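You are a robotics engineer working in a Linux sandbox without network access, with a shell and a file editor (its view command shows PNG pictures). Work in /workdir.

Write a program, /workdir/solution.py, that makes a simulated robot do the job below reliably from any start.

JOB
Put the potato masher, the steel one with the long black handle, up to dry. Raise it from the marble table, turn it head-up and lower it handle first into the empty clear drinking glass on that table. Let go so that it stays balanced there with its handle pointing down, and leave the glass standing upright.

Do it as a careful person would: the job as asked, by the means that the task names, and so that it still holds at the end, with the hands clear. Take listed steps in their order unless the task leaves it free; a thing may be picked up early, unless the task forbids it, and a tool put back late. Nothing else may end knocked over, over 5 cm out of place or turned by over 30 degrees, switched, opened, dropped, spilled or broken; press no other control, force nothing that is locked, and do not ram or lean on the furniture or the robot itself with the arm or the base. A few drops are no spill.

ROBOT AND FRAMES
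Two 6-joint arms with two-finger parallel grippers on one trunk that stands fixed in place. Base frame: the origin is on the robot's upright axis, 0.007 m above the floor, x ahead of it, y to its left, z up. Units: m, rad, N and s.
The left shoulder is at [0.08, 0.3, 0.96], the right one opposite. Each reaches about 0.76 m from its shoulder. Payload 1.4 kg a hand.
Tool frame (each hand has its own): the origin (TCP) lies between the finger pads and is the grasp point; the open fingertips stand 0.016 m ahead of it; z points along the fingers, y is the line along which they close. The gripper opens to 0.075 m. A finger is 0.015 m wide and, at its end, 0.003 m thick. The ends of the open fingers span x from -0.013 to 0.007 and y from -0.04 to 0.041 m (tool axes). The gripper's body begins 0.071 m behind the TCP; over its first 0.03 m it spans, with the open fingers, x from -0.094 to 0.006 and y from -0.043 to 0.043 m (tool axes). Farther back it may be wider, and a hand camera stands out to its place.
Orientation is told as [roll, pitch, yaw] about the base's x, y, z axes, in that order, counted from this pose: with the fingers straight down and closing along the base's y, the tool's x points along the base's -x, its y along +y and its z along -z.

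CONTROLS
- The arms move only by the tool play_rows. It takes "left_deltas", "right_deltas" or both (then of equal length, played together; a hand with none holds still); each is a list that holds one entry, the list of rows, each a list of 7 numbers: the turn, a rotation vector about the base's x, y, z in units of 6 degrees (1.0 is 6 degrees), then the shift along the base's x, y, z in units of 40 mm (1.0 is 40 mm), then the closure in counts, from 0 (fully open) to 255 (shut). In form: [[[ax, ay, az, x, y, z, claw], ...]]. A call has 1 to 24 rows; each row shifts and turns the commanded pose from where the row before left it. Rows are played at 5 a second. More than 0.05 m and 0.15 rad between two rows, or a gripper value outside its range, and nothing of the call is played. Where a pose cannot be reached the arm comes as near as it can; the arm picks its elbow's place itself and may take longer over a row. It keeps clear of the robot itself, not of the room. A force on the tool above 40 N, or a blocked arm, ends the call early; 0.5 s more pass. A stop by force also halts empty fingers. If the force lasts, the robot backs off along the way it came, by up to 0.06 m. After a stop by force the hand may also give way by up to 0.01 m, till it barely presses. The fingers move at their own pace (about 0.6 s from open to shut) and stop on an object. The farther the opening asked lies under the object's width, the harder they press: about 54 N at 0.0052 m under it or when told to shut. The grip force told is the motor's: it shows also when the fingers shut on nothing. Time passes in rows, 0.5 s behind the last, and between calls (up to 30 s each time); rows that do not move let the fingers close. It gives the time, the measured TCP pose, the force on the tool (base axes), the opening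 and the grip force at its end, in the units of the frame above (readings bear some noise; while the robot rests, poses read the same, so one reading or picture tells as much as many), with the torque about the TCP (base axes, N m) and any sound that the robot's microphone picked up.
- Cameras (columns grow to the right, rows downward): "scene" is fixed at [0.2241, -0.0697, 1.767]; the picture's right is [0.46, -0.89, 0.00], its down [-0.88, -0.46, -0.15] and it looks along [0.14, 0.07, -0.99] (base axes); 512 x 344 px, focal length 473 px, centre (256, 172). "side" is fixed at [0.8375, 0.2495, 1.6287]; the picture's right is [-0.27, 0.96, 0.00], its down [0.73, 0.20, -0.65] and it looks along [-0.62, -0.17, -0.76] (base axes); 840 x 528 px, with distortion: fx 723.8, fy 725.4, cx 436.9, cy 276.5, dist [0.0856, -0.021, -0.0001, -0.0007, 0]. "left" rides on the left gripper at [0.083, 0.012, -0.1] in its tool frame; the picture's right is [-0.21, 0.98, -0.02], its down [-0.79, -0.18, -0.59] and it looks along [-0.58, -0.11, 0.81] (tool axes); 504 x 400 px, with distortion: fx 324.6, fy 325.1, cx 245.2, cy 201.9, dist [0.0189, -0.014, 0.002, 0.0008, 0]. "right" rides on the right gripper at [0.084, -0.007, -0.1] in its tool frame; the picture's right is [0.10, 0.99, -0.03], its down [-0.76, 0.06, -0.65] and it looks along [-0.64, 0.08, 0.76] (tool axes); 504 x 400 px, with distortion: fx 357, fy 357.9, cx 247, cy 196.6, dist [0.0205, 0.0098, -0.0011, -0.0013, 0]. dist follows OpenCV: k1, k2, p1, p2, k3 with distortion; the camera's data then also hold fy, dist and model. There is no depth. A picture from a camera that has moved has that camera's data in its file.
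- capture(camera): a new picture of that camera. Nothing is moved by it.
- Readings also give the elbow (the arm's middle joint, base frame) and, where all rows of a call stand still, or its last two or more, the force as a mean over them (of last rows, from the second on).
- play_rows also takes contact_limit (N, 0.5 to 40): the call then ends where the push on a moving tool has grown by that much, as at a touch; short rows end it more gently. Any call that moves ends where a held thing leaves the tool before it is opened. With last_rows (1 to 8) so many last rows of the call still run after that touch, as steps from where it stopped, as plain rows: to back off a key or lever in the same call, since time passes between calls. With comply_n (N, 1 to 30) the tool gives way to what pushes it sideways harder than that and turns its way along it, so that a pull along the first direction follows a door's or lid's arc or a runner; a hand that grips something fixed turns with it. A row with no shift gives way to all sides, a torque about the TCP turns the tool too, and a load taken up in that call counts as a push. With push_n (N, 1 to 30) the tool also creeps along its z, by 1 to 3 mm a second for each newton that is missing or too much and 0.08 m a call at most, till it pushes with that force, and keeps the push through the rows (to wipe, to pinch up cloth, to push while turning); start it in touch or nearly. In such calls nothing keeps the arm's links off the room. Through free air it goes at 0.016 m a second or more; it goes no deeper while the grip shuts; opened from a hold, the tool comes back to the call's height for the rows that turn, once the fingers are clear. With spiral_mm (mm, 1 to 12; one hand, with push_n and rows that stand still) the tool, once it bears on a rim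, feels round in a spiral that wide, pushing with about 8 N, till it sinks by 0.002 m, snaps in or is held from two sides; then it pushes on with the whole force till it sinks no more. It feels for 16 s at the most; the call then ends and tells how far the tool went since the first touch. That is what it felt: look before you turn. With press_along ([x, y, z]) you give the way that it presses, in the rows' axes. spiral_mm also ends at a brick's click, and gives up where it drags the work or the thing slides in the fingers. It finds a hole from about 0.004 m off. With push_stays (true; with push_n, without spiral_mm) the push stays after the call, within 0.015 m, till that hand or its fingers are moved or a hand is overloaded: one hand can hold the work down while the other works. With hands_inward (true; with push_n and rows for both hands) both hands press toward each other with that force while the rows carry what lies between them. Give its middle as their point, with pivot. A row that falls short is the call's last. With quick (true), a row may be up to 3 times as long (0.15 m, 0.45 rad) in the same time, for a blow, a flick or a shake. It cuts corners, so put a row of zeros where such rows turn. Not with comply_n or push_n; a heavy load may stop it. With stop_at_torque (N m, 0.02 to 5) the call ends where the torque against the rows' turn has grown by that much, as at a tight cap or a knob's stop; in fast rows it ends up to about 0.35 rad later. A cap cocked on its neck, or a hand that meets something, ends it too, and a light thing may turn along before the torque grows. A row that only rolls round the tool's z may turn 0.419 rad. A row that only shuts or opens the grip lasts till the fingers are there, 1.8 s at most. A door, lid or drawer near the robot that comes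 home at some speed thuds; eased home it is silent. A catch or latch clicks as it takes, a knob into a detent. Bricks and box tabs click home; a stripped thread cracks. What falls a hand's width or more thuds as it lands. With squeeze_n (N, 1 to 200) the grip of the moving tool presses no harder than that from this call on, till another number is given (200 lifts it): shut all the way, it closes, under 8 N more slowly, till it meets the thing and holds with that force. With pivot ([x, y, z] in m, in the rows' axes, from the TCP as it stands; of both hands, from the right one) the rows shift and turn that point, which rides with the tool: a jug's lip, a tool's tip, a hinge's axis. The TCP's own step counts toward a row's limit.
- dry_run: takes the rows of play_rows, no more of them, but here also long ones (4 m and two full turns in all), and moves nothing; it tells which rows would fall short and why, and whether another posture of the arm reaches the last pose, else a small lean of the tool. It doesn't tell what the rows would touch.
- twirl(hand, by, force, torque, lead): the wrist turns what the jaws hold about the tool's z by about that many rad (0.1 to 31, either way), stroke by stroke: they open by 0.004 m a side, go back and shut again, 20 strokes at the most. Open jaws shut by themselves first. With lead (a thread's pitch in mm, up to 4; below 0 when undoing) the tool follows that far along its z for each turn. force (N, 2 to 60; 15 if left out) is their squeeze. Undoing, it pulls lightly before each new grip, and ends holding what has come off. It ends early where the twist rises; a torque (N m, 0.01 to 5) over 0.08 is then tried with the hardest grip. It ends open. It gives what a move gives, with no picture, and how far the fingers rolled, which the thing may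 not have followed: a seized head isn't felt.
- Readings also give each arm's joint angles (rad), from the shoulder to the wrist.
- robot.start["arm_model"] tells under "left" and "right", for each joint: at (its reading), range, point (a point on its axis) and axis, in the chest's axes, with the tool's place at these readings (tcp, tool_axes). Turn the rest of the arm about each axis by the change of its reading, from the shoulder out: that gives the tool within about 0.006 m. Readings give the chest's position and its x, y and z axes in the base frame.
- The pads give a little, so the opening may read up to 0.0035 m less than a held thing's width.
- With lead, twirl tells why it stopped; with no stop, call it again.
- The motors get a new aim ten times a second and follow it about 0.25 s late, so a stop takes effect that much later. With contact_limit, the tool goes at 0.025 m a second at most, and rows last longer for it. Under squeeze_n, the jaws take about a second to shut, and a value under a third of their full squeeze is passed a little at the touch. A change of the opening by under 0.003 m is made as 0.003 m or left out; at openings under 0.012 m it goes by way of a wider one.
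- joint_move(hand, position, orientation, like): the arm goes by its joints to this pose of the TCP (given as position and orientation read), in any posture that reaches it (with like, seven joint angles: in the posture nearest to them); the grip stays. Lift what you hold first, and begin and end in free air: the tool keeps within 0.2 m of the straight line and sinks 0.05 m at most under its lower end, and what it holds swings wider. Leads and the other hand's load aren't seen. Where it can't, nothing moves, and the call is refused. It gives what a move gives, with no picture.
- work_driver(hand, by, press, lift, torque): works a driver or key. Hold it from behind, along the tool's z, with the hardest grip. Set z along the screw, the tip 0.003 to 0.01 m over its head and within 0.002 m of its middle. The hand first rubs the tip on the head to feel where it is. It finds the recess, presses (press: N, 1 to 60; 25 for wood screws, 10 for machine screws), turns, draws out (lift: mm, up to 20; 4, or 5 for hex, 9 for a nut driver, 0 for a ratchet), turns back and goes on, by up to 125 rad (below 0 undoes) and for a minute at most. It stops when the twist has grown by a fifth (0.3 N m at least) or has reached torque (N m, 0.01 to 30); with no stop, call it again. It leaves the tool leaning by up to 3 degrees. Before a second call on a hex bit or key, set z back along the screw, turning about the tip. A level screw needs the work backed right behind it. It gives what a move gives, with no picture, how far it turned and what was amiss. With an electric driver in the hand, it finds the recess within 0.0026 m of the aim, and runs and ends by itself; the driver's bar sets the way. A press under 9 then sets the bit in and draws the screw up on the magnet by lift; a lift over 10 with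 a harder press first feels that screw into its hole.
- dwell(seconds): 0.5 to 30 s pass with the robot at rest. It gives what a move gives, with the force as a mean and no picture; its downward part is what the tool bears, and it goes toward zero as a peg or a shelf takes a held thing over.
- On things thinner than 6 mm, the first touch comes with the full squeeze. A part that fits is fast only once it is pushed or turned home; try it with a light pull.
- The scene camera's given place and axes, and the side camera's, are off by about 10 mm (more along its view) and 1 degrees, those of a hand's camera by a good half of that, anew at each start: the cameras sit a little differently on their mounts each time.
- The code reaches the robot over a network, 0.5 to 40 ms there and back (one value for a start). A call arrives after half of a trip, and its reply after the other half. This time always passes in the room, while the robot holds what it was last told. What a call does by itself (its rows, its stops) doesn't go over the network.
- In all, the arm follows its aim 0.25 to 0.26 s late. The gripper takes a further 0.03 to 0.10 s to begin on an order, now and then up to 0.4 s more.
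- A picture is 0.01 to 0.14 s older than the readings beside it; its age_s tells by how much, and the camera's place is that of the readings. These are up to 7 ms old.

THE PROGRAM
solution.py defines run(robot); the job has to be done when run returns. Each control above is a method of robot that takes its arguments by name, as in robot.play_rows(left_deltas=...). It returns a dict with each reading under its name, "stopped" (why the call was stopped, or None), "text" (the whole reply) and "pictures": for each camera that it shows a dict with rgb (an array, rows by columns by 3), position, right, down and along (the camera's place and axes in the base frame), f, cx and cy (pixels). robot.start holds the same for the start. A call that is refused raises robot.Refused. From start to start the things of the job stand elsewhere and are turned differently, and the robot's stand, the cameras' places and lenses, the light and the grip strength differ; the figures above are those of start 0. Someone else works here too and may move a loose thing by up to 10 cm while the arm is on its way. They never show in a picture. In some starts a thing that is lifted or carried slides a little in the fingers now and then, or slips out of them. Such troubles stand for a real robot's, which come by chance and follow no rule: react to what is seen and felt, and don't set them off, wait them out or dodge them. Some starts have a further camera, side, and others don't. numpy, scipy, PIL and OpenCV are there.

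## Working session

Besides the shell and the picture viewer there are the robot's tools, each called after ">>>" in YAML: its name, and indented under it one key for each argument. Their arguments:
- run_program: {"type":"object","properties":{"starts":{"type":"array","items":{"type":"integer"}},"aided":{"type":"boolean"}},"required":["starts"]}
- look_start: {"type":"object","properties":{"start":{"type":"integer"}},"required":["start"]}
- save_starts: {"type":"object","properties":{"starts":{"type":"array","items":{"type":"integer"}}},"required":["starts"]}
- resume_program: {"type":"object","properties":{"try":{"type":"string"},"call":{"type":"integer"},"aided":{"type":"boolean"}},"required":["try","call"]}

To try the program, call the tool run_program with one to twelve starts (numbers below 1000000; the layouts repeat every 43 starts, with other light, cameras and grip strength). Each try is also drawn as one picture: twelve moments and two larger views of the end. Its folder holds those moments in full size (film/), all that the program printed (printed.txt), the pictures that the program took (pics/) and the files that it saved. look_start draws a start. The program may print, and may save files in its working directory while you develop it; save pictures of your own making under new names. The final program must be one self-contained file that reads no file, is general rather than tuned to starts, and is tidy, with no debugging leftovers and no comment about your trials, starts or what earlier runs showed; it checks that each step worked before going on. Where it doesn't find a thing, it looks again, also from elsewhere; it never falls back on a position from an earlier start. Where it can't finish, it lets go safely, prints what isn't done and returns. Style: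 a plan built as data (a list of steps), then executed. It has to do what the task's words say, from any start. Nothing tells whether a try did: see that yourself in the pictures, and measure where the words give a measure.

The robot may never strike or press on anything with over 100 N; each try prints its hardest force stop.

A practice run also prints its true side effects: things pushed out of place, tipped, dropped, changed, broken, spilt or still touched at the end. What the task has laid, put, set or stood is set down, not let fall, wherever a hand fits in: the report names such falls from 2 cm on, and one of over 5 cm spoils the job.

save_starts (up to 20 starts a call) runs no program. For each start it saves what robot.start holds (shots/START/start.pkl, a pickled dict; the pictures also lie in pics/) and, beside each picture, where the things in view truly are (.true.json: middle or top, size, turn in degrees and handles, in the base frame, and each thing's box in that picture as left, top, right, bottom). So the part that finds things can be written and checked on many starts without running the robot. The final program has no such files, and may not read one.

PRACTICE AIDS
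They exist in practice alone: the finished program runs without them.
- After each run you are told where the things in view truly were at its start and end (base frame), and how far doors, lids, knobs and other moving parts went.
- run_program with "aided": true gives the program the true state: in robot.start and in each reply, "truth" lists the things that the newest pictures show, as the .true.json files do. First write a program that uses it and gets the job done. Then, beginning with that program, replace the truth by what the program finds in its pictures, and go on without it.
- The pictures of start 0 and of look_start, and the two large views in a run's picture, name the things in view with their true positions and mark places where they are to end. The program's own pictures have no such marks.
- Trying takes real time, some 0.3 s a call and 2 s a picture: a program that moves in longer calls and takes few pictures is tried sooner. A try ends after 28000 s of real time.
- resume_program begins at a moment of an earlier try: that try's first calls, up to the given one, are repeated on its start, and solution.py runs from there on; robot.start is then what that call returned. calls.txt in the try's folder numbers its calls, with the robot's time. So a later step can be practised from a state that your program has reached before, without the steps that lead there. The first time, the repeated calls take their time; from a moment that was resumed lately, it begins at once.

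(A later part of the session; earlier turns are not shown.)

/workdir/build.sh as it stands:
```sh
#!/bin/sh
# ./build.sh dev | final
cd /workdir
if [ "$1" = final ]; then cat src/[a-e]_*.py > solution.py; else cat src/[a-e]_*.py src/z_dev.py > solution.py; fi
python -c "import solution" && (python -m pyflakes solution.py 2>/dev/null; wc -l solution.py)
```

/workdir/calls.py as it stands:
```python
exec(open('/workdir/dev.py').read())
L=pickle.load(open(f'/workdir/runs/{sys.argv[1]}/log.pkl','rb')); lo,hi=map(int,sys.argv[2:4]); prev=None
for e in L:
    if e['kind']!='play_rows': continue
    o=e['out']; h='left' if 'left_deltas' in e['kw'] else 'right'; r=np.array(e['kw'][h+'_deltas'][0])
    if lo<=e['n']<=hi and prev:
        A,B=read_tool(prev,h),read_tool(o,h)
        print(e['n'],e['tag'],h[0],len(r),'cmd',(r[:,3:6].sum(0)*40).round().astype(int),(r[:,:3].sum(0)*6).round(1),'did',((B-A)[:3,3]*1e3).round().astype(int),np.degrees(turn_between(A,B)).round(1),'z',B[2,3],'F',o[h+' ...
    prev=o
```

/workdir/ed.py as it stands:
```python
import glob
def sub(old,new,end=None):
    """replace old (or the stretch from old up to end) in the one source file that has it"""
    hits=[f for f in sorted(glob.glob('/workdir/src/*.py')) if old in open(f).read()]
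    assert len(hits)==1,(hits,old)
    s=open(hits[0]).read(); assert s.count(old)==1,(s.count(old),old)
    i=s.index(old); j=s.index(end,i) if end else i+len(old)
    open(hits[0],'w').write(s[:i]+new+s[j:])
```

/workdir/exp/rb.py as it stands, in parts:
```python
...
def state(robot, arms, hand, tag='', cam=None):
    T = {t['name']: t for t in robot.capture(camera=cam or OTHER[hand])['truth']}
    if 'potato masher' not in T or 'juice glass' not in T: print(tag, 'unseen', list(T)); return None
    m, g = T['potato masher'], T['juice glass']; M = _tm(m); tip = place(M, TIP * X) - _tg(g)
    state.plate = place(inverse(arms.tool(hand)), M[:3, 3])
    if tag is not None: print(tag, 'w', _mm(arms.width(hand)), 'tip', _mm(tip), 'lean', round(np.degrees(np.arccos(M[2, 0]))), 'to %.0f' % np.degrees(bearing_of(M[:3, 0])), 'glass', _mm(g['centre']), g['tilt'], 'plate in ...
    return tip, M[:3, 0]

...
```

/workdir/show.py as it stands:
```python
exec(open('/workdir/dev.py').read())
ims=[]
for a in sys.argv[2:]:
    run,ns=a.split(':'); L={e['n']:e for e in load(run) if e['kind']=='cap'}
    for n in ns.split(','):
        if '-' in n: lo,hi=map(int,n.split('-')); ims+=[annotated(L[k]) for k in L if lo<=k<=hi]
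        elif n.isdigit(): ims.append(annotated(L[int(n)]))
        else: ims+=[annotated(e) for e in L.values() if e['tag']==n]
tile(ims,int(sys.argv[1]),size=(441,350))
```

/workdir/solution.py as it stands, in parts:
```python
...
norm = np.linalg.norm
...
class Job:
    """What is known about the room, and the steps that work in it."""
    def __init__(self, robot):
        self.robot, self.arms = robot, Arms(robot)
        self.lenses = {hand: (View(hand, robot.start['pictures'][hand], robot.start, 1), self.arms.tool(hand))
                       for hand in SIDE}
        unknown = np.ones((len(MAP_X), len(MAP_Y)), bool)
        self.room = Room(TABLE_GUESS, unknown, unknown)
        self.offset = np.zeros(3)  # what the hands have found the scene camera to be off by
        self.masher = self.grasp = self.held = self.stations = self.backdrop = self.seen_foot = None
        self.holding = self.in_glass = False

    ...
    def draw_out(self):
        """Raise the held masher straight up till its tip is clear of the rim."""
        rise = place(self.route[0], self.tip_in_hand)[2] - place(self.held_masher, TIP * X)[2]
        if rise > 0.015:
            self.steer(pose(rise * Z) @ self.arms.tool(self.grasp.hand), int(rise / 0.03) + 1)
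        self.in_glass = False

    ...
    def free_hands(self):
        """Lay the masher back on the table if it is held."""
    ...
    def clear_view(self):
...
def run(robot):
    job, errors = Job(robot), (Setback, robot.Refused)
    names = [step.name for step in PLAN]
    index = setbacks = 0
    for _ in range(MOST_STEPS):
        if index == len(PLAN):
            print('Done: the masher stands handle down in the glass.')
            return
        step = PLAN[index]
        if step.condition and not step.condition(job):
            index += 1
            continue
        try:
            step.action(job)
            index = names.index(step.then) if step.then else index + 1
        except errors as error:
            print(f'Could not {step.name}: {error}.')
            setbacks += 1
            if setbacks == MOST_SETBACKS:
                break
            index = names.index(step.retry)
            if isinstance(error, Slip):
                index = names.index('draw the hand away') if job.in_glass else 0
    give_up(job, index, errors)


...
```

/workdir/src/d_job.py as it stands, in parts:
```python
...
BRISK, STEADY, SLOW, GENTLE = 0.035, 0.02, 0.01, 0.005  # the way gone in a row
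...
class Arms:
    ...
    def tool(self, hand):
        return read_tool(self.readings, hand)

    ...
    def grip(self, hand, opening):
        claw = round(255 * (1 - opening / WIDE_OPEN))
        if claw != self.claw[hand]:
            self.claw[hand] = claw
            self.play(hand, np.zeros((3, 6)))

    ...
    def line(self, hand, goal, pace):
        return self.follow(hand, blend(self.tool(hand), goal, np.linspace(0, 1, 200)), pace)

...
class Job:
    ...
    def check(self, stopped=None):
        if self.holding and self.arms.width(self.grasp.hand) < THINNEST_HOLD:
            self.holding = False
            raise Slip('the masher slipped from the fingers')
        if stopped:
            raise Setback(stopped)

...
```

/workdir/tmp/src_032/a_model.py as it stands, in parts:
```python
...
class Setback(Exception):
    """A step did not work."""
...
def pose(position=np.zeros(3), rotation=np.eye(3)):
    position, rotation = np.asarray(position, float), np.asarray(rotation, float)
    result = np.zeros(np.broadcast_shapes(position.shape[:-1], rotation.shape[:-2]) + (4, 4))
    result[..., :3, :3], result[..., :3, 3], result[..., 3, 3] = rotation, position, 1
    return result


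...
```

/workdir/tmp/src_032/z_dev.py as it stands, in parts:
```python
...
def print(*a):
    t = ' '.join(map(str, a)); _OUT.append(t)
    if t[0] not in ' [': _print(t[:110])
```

View /workdir/runs/037_start72/film.png

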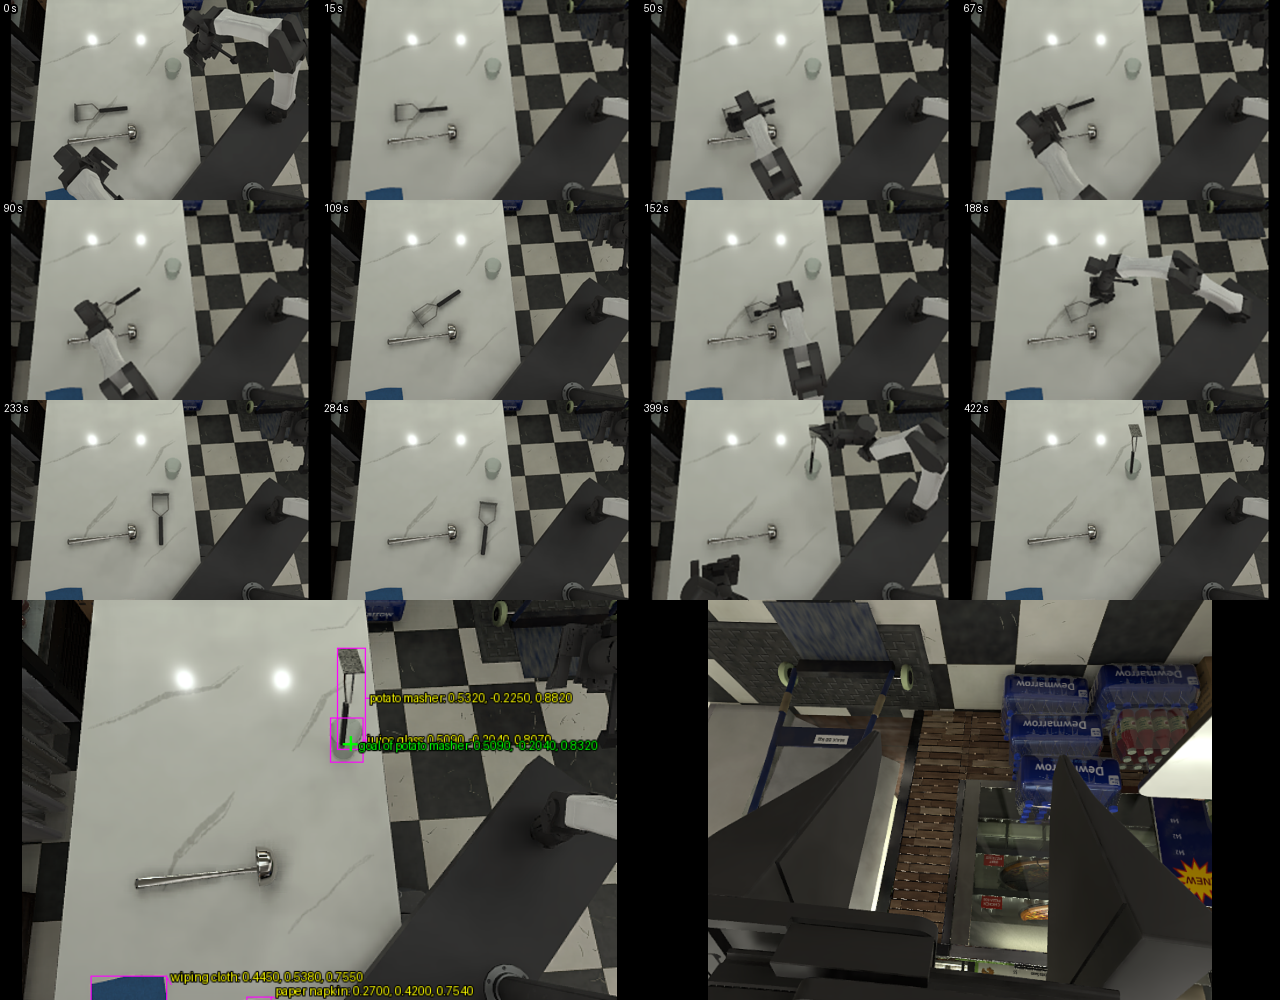

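```bash
cd /workdir && python calls.py 037_start68 14 73 | cut -c1-200; sed -n 70,200p runs/037_start72/trace.txt | grep -v -E "fit|glass \[|head" | cut -c1-170
```

```text
15 take l 6 cmd [ 45   2 -26] [-0.2  0.8 -2.5] did [ 46   1 -25] [-0.5  0.7 -2.7] z 0.8051 F [-10.4, 4.0, 1.6] w 0.0518 
16 take l 1 cmd [ 0  0 -5] [ 0. -0.  0.] did [-1  1 -5] [0.2 0.5 0.1] z 0.8 F [-6.5, 2.1, 1.0] w 0.0518 
17 take l 1 cmd [ 0  0 -5] [-0.  -0.2 -0. ] did [-1  0 -6] [0.1 0.3 0.1] z 0.7937 F [-6.0, 2.3, 1.8] w 0.0518 
18 take l 1 cmd [ 0  0 -5] [-0.1 -0.3 -0. ] did [ 5 -2  2] [-0.5 -1.6 -0. ] z 0.7954 F [-1.6, 0.1, 2.5] w 0.0518 
19 take l 1 cmd [-1  1 -5] [ 0.1  0.3 -0. ] did [1 0 0] [-0.1 -0.5 -0.3] z 0.7949 F [-8.3, 2.3, 3.0] w 0.0518 
20 take l 1 cmd [0 0 8] [0. 0. 0.] did [0 0 0] [-0.1  0.   0.1] z 0.7953 F [-1.5, 0.0, 1.1] w 0.0518 
21 take l 3 cmd [0 0 0] [0. 0. 0.] did [-3  1 -3] [0.4 0.7 0. ] z 0.7923 F [-3.4, 0.9, 0.8] w 0.032 
22 take l 1 cmd [ 0  0 -5] [0.  0.1 0. ] did [0 0 0] [0. 0. 0.] z 0.792 F [-3.4, 0.4, 1.4] w 0.032 
23 take l 1 cmd [ 0  0 -5] [0.  0.1 0. ] did [ 0 -1 -1] [-0.1 -0.1 -0. ] z 0.7914 F [-3.4, 0.6, 2.3] w 0.032 
24 take l 1 cmd [ 0  0 -5] [0.1 0.1 0. ] did [ 3 -1  0] [-0.3 -0.7  0.1] z 0.7914 F [-8.6, 2.5, 3.0] w 0.032 
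25 take l 1 cmd [-1  1 -5] [0.2 0.4 0. ] did [ 1 -1  0] [-0.1 -0.3 -0. ] z 0.7916 F [-1.8, 0.6, 4.1] w 0.032 
26 take l 1 cmd [-2  1 -5] [0.2 0.5 0. ] did [ 3 -1 -1] [-0.3 -1.   0.1] z 0.791 F [-9.7, 3.5, 4.9] w 0.0317 
27 take l 1 cmd [ 1  0 17] [0. 0. 0.] did [-1  1  1] [ 0.3  0.6 -0. ] z 0.7925 F [7.2, -3.9, -1.4] w 0.032 
28 take l 3 cmd [0 0 0] [0. 0. 0.] did [-7  2 -6] [ 0.8  2.2 -0.1] z 0.7861 F [0.8, -1.5, 0.8] w 0.0 
29 clear_view l 3 cmd [0 0 0] [0. 0. 0.] did [ 7 -4 10] [-1.  -2.1 -0.3] z 0.7961 F [-0.2, 0.3, 0.9] w 0.0522 
30 clear_view l 7 cmd [-106    1   84] [1.  2.1 0.3] did [-116    9   62] [2.6 5.7 0.3] z 0.8577 F [8.2, -2.8, -1.1] w 0.0522 
31 clear_view l 17 cmd [-344  401  164] [11.3 20.3 20.6] did [-344  401  168] [11.6 18.9 22.5] z 1.0253 F [0.1, -2.1, -3.1] w 0.0522 
32 clear_view l 3 cmd [0 0 0] [0. 0. 0.] did [-1  0  0] [-0.   0.   0.1] z 1.0255 F [0.9, 0.5, 0.4] w 0.0749 
34 approach l 19 cmd [ 366 -402 -140] [-11.3 -22.4 -19. ] did [ 361 -401 -137] [-11.1 -22.5 -18.3] z 0.8887 F [-9.4, 5.1, -0.5] w 0.0749 
37 approach l 3 cmd [0 0 0] [0. 0. 0.] did [2 0 2] [-0.3 -0.5  0.1] z 0.8904 F [-2.5, 0.8, 1.0] w 0.0518 
38 approach l 4 cmd [ 30  -2 -53] [-0.  -0.2 -2.2] did [ 27  -3 -54] [ 0.  -0.1 -1.6] z 0.836 F [-7.7, 2.5, 0.7] w 0.0518 
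41 take l 6 cmd [ 50   3 -24] [-0.  -0.1 -3.1] did [ 53   1 -20] [-0.4 -0.8 -3.3] z 0.8158 F [-1.7, -0.1, 0.6] w 0.0518 
42 take l 1 cmd [-3  1 -4] [0.3 0.7 0.2] did [-2  1 -2] [0.3 0.7 0.1] z 0.8133 F [-6.0, 2.8, 1.3] w 0.0518 
43 take l 1 cmd [ 0  0 -5] [0. 0. 0.] did [-2  1 -8] [0.3 0.6 0. ] z 0.8055 F [-5.0, 1.3, 0.4] w 0.0518 
44 take l 1 cmd [ 0  0 -5] [-0.1 -0.2  0. ] did [ 1 -1 -2] [-0.3 -0.4 -0.1] z 0.8038 F [-2.4, 1.2, 1.1] w 0.0518 
45 take l 1 cmd [ 0  0 -5] [-0.  -0.1  0. ] did [ 1  0 -4] [ 0.  -0.1  0. ] z 0.7999 F [-0.6, -0.2, 1.8] w 0.0518 
46 take l 1 cmd [ 0  0 -5] [-0. -0.  0.] did [ 1 -1 -4] [-0.1 -0.2 -0. ] z 0.7956 F [0.8, -0.3, 1.1] w 0.0518 
47 take l 1 cmd [-1  0 -5] [0.  0.1 0. ] did [-1  0 -5] [0. 0. 0.] z 0.7906 F [-0.1, -0.3, 2.7] w 0.0518 
48 take l 1 cmd [-1  0 -5] [0.  0.1 0. ] did [-1  0 -5] [0. 0. 0.] z 0.7856 F [1.1, -1.3, 1.7] w 0.0518 
49 take l 1 cmd [ 0  0 -5] [0.  0.1 0. ] did [ 0  0 -5] [0.1 0.1 0.1] z 0.7802 F [0.0, -0.8, 2.2] w 0.0518 
50 take l 1 cmd [ 0  0 -5] [-0.   0.1 -0. ] did [ 0  0 -3] [-0.1 -0.1 -0. ] z 0.7776 F [0.5, 0.3, 3.6] w 0.0518 
51 take l 1 cmd [ 0  0 -5] [0.  0.1 0. ] did [0 0 0] [0. 0. 0.] z 0.7773 F [-4.1, 0.8, 4.0] w 0.0518 
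52 take l 1 cmd [ 0  0 -5] [0.  0.1 0. ] did [0 0 0] [0. 0. 0.] z 0.7771 F [-4.6, 0.2, 6.3] w 0.0518 
53 take l 1 cmd [ 0  0 -5] [0.  0.1 0. ] did [0 0 0] [0. 0. 0.] z 0.777 F [-7.6, 1.9, 8.2] w 0.0518 
54 take l 1 cmd [ 0  0 10] [0. 0. 0.] did [0 0 0] [0. 0. 0.] z 0.7775 F [-4.3, 0.9, 5.5] w 0.0518 
55 take l 3 cmd [0 0 0] [0. 0. 0.] did [-1  1 -4] [ 0.2  0.2 -0. ] z 0.7733 F [-6.6, 1.9, 3.9] w 0.032 
56 take l 1 cmd [ 0  0 -5] [-0.  0.  0.] did [0 0 0] [0. 0. 0.] z 0.773 F [-8.3, 2.6, 6.1] w 0.032 
57 take l 1 cmd [ 0  0 -5] [-0.  0.  0.] did [0 0 0] [0.1 0.1 0.1] z 0.7729 F [-10.3, 3.6, 7.7] w 0.032 
58 take l 1 cmd [ 0  0 -5] [-0. -0. -0.] did [0 0 0] [-0.1 -0.1 -0.1] z 0.7728 F [-12.1, 4.2, 7.4] w 0.032 
59 take l 1 cmd [ 0  0 -5] [-0.  0.  0.] did [0 0 0] [ 0.1 -0.1  0.1] z 0.7726 F [-12.8, 3.1, 11.0] w 0.032 
60 take l 1 cmd [ 0  0 -5] [-0.1  0.   0. ] did [ 6 -2  0] [-0.5 -1.4  0. ] z 0.7722 F [-10.2, 3.2, 9.8] w 0.032 
61 take l 1 cmd [-3  1 -5] [0.2 0.6 0. ] did [0 0 0] [-0.  -0.2 -0. ] z 0.7718 F [-8.0, 2.9, 12.8] w 0.032 
62 take l 1 cmd [ 0  0 20] [0. 0. 0.] did [0 0 1] [-0.  -0.2  0. ] z 0.7732 F [5.5, -3.1, 2.5] w 0.032 
63 take l 3 cmd [0 0 0] [0. 0. 0.] did [0 0 0] [-0.2  0.2  0.2] z 0.7727 F [-1.1, -0.4, 4.1] w 0.0202 
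64 take l 4 cmd [ 0  0 35] [0. 0. 0.] did [-13   5   2] [1.3 3.6 0. ] z 0.7752 F [9.7, -4.7, -4.8] w 0.0202 
65 free_hands l 1 cmd [ 0  0 -5] [-0.  0. -0.] did [ 0  0 -1] [0.  0.1 0. ] z 0.7741 F [0.6, -1.1, -1.6] w 0.0202 
66 free_hands l 1 cmd [ 0  0 -5] [-0. -0. -0.] did [0 0 0] [0. 0. 0.] z 0.7739 F [0.7, -1.6, -0.4] w 0.0202 
67 free_hands l 1 cmd [ 0  0 -5] [-0. -0. -0.] did [0 0 0] [0. 0. 0.] z 0.7736 F [0.5, -1.1, 1.6] w 0.0202 
68 free_hands l 1 cmd [ 0  0 -5] [-0. -0. -0.] did [ 1 -1  0] [-0.1 -0.3 -0. ] z 0.7735 F [-0.8, -1.3, 2.7] w 0.0202 
69 free_hands l 1 cmd [ 0  0 -5] [0.  0.1 0. ] did [ 2 -1  0] [-0.3 -0.7  0. ] z 0.7735 F [-0.7, 0.2, 3.1] w 0.0202 
70 free_hands l 1 cmd [-1  1 -5] [0.1 0.3 0. ] did [ 1 -1  0] [-0.3 -0.6 -0.1] z 0.7731 F [-6.6, 2.1, 4.4] w 0.0198 
71 free_hands l 1 cmd [ 0  0 20] [0. 0. 0.] did [0 0 1] [0.1 0.1 0.1] z 0.7745 F [3.6, -1.7, -3.0] w 0.0198 
72 free_hands l 3 cmd [0 0 0] [0. 0. 0.] did [ 3 -8  4] [-1.1 -1.3 -0.7] z 0.7784 F [-0.2, -0.6, 0.6] w 0.0518 
73 free_hands l 7 cmd [-100   -1   92] [0. 0. 0.] did [-105    9   85] [1.6 2.7 0.3] z 0.8631 F [4.9, -1.1, -1.1] w 0.0518 
[197 t=233] survey
   lying 0.90
[198 t=233] approach
   masher [478 -96 781] yaw -49 left at [-122    0] tilt 0 roll 0 skew 0 ease 1.00 ('to', array([421, -88, 781]), -60)
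[205 t=246] take
   touch 3
   touch 3
   width 0.0175 57.0
[225 t=263] shift
   touch 0
[242 t=278] free_hands
[242 t=278] clear_view
[244 t=284] survey
   lying 0.89
[245 t=284] approach
   masher [430 -94 777] yaw -55 right at [0 0] tilt 0 roll 0 skew 0 ease 0.93 direct
[252 t=297] take
   touch 2
   width 0.0025 57.4
[265 t=308] check_hold
[267 t=310] upend
[269 t=319] centre
   agree [-26  16 -10] discord 0.5 parallax 44
   over tip [-27  16 138] [3. 0.] ERR [1 1 0] [-2.  2.] tilt 0
   agree [ 5 -6 -6] discord 1.1 parallax 39
   over tip [  7  -6 137] [2. 0.] ERR [ 5 -3 -5] [-2.  2.] tilt 0
[305 t=368] enter
   in [-2 -2  2] tip [-2 -1 51] [-0.  0.] ERR [ 1 -5 -4] [-2.  2.] tilt 0
[318 t=377] seat
   touch -11
   in [ 4 -7  5] tip [-2  6  1] [ 11. -14.] ERR [  2 -10  -7] [-1.  2.] tilt 0
[339 t=395] release
[351 t=416] clear_view
[353 t=422] verify
   standing scene 0.85 lean 12
[354 t=422] clear_view
Done: the masher stands handle down in the glass.
```

```bash
cd /workdir && python - <<'E'
import sys; sys.path.insert(0,'/workdir')
from ed import sub
sub("norm((tool - aim)[:3, 3]) > 0.035", "norm((tool - aim)[:3, 3]) > 0.045")
sub("""int(rise / 0.03) + 1)
        self.in_glass = False
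""", """int(rise / 0.03) + 1)
""")
sub("""            self.draw_out()
        masher = self.held_masher""", """            self.draw_out()
            self.in_glass = False
        masher = self.held_masher""")
sub("""        hand = self.grasp.hand
        for _ in range(5):""", """        hand, self.in_glass = self.grasp.hand, True
        for _ in range(5):""")
sub("""        self.in_glass = True
        blocked""", """        blocked""")
sub('''    for action in (Job.free_hands, Job.clear_view):
        try:
            action(job)
''', '''    """Lay the masher down if it is held, draw the arms back and tell what is left undone."""
    for _ in range(3):
        try:
            job.free_hands()
            job.clear_view()
            break
''')
E
sed -i 's/self\.in_glass/self.at_glass/g; s/job\.in_glass/job.at_glass/g' src/*.py exp/faults.py
sed -i 's/trials/samples/g' src/b_vision.py
./build.sh dev; grep -n "at_glass\|in_glass" solution.py | cut -c1-150; cat exp/faults.py; cat exp2.sh
```

```text
1496 solution.py
966:        self.holding = self.at_glass = False
1081:    def measure_in_glass(self):
1113:        elif self.at_glass and not self.holding:
1174:        if self.at_glass:
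1176:            self.at_glass = False
1211:            if support > 0.58 and not (self.at_glass and norm((place(masher, TIP * X) - known)[:2]) < 0.05):
1217:        self.masher, self.at_glass = pose(slide) @ laid_flat(masher, NECK), False
1304:        hand, self.at_glass = self.grasp.hand, True
1322:        error = self.measure_in_glass()
1330:        error = self.measure_in_glass()
1415:                index = names.index('draw the hand away') if job.at_glass else 0
1478:_wrap(Job, 'measure_over_glass', lambda r, job: _report(job, 'over')); _wrap(Job, 'measure_in_glass', lambda r, job: _report(job, 'hidden') if r 
_plain = _run
def _run(robot):
    g = [t for t in robot.start['truth'] if t['name'] == 'juice glass'][0]['centre']
    table = {(0.416, -0.058): 'drop:upend', (0.539, -0.138): 'drop:centre', (0.629, -0.173): 'drop:seat', (0.582, -0.201): 'glass', (0.571, -0.057): 'blind', (0.563, 0.031): 'far', (0.637, 0.031): 'far', (0.499, -0.031): 'glass2', (0.6, -0.05): 'blindglass'}
    mode = table[min(table, key=lambda k: norm(np.array(k) - g[:2]))]; print('MODE', mode)
    G = globals(); state = dict(done=False, n=0)
    if mode.startswith('drop'):
        play = Arms.play
        def p(self, hand, steps):
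            if robot.tag == mode[5:] and not state['done'] and self.claw[hand] == 255:
                state['n'] += 1
                if state['n'] == (1 if mode == 'drop:upend' else 2):
                    state['done'] = True; k = min(len(steps), 12)
                    play(self, hand, steps[:k]); self.claw[hand] = 200; play(self, hand, np.zeros((3, 6))); self.claw[hand] = 255; play(self, hand, np.zeros((3, 6)))
                    return 'the held thing left the tool'
            return play(self, hand, steps)
        Arms.play = p
    if mode.startswith('glass'):
        ps = Job.plan_stations
        def q(self):
            if not state['done']: state['done'] = True; self.room.glass = self.room.glass + ([-.05, .08, 0] if mode == 'glass' else [.07, -.06, 0])
            ps(self)
        Job.plan_stations = q
    if mode == 'blind':
        f = G['find_lying_masher']; G['find_lying_masher'] = lambda v, *a: f(v, *a) if v.name in SIDE else (None, 0.)
    if mode == 'blindglass':
        f = G['find_glasses']; G['find_glasses'] = lambda v, *a: f(v, *a) if v.name in SIDE else []
    if mode == 'far':
        f = G['plan_grasp']
        def pg(room, m):
            if state['n'] >= 1: return f(room, m)
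            state['n'] += 1
            k = np.abs(FAR_GRIPS.held[:, 2, 1]) > 0.5 if g[0] > .6 else FAR_GRIPS.held[:, 0, 3] < -.21
            r = plan_shift(room, m, Grips(*(v[k] for v in FAR_GRIPS))); _a_grasp(r, room, m); return r
        G['plan_grasp'] = pg
    _plain(robot)
#!/bin/sh
cd /workdir; cat src/[a-e]_*.py src/z_dev.py $1 > solution.py; python -c "import solution"
```

```bash
cd /workdir && cat > exp/faults2.py <<'E'
_plain = _run
def _run(robot):
    g = [t for t in robot.start['truth'] if t['name'] == 'juice glass'][0]['centre']
    table = {(0.461, -0.02): 'giveup', (0.719, -0.103): 'drop', (0.703, 0.071): 'dropin'}
    mode = table[min(table, key=lambda k: norm(np.array(k) - g[:2]))]; print('MODE', mode)
    G = globals(); state = dict(done=False)
    def drop(job):
        state['done'] = True; h = job.grasp.hand
        job.arms.grip(h, 0.04); job.arms.line(h, job.arms.tool(h) @ pose(-0.06 * Z), BRISK); job.arms.grip(h, 0); job.check()
    if mode == 'giveup':
        G['MOST_SETBACKS'] = 2
        def m(self): raise Setback('injected')
        Job.measure_in_glass = m
    else:
        name = 'measure_over_glass' if mode == 'drop' else 'measure_in_glass'
        f = getattr(Job, name)
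        def m(self):
            r = f(self)
            if not state['done']: drop(self)
            return r
        setattr(Job, name, m)
    _plain(robot)
E
./exp2.sh exp/faults2.py
```

```text
(no output)
```

>>> run_program:
  starts: [100,104,114]
  aided: true

```text
start 100: the program ran to its end; ended at 212 s after 154 calls; force stops 0; side effects: none; picture: runs/038_start100/film.png
truly, at the start (base frame, m): potato masher middle [0.682, 0.002, 0.779], turned -157.0 degrees; juice glass middle [0.461, -0.02, 0.819], turned -119.0 degrees
truly, at the end (base frame, m): potato masher middle [0.563, 0.149, 0.779], turned 171.0 degrees; juice glass middle [0.461, -0.02, 0.819], turned -119.0 degrees
MODE giveup
Could not bring a hand over the masher: the masher is not where it was.
Could not lower the handle into the glass: injected.
Not done: lower the handle into the glass; set it on the floor of the glass; let go; draw the hand away; see t

start 104: the program ran to its end; ended at 282 s after 214 calls; force stops 0; side effects: none; picture: runs/038_start104/film.png
truly, at the start (base frame, m): potato masher middle [0.566, 0.074, 0.764], turned 134.0 degrees; juice glass middle [0.719, -0.103, 0.804], turned 162.0 degrees
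truly, at the end (base frame, m): potato masher middle [0.729, -0.131, 0.88], turned -80.0 degrees; juice glass middle [0.719, -0.102, 0.804], turned 162.0 degrees
MODE drop
Could not turn it head-up: the masher slipped from the fingers.
Done: the masher stands handle down in the glass.

start 114: the program ran to its end; ended at 174 s after 127 calls; force stops 0; side effects: juice glass was pushed out of place; picture: runs/038_start114/film.png
truly, at the start (base frame, m): potato masher middle [0.435, -0.086, 0.768], turned 89.0 degrees; juice glass middle [0.703, 0.071, 0.808], turned 82.0 degrees; ladle middle [0.379, -0.444, 0.799], turned 4.0 degrees
truly, at the end (base frame, m): potato masher middle [0.692, 0.109, 0.884], turned 40.0 degrees; juice glass middle [0.668, 0.09, 0.808], turned 123.0 degrees; ladle middle [0.379, -0.444, 0.799], turned 4.0 degrees; wiping cloth middle [0.286, -0.804, 0.757], its own corners [[0.216, -0.908, 0.759], [0.363, -0.899, 0.757], [0.352, -0.703, 0.757], [0.204, -0.712, 0.757]], 100% lying open
MODE dropin
Could not bring a hand over the masher: the masher is not where it was.
Done: the masher stands handle down in the glass.
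```

```bash
cd /workdir && ./build.sh dev; grep -v -E "fit|glass \[|head" runs/038_start114/trace.txt | tail -28 | cut -c1-150; echo; grep -v -E "fit|glass \[|head" runs/038_start104/trace.txt | tail -24 | cut -c1-150; python show.py 3 038_start114:enter 038_start114:seat 038_start104:seat
```

```text
1496 solution.py
[13 t=23] free_hands
[13 t=23] clear_view
[16 t=31] survey
   lying 0.85
[17 t=31] approach
   masher [449  96 778] yaw 88 left at [0 0] tilt 10 roll 0 skew 0 ease 1.00 direct
[24 t=42] take
   touch 9
   width 0.0025 52.5
[35 t=53] check_hold
[37 t=54] upend
[39 t=65] centre
   agree [-11 -15  -4] discord 0.7 parallax 37
   over tip [-11 -13 150] [ 1. -1.] ERR [-3  4  1] [-0. -2.] tilt 0
   agree [ 6 -3  9] discord 2.6 parallax 47
   over tip [  3  -5 171] [-1.  2.] ERR [2 1 9] [-1. -1.] tilt 0
[79 t=118] enter
   in [-3 -6 -7] tip [-1 -5 41] [-0. -0.] ERR [ 3 -4  2] [-2. -0.] tilt 0
   width 0.0025 51.4
[94 t=132] seat
   touch 2
   in [13 -4 -5] tip [  6 -19   5] [11. 14.] ERR [  2   1 -10] [-3. -1.] tilt 8
[112 t=147] release
[124 t=167] clear_view
[126 t=174] verify
   standing scene 0.81 lean 10
[127 t=174] clear_view
Done: the masher stands handle down in the glass.

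[118 t=156] survey
   lying 0.74
[119 t=156] approach
   masher [483  12 779] yaw -105 right at [0 0] tilt 29 roll 0 skew 0 ease 1.00 direct
[126 t=168] take
   touch 1
   width 0.0024 57.8
[140 t=181] check_hold
[142 t=183] upend
[144 t=193] centre
   agree [-3  0 -2] discord 0.7 parallax 47
   over tip [  4  -1 155] [-1.  0.] ERR [ 3 -2 -4] [-1.  1.] tilt 0
   width 0.0024 58.5
[168 t=228] enter
   in [-4  0  0] tip [-3 -1 52] [-0. -0.] ERR [ 1 -1 -3] [-2. -0.] tilt 0
[180 t=237] seat
   touch -3
   in [ 0 -2  2] tip [ 3 16  6] [  4. -18.] ERR [-1  0  0] [-1. -1.] tilt 0
[199 t=254] release
[211 t=275] clear_view
[213 t=282] verify
   standing scene 0.80 lean 13
[214 t=282] clear_view
Done: the masher stands handle down in the glass.
```

View /workdir/tmp/a.png

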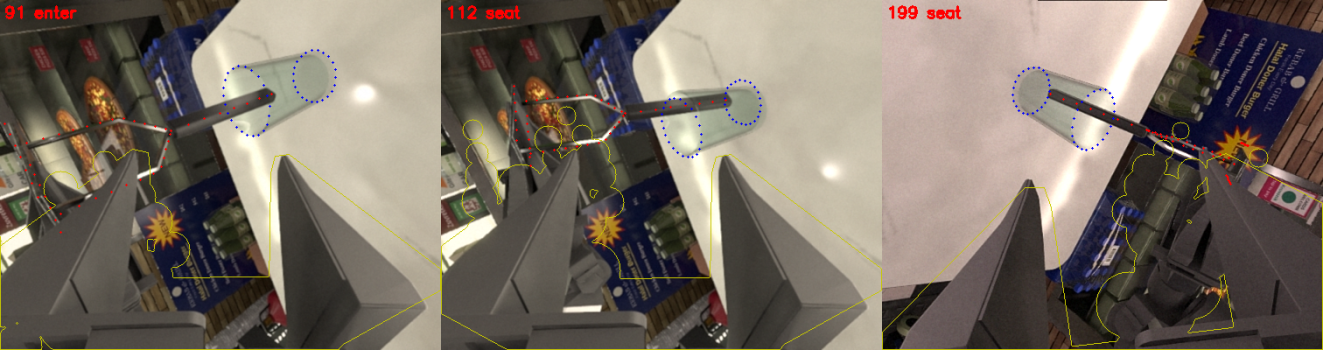

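```bash
cd /workdir && ./build.sh final && cp solution.py final_v2.py && awk 'length>120' solution.py | wc -l
```

```text
1416 solution.py
0
```

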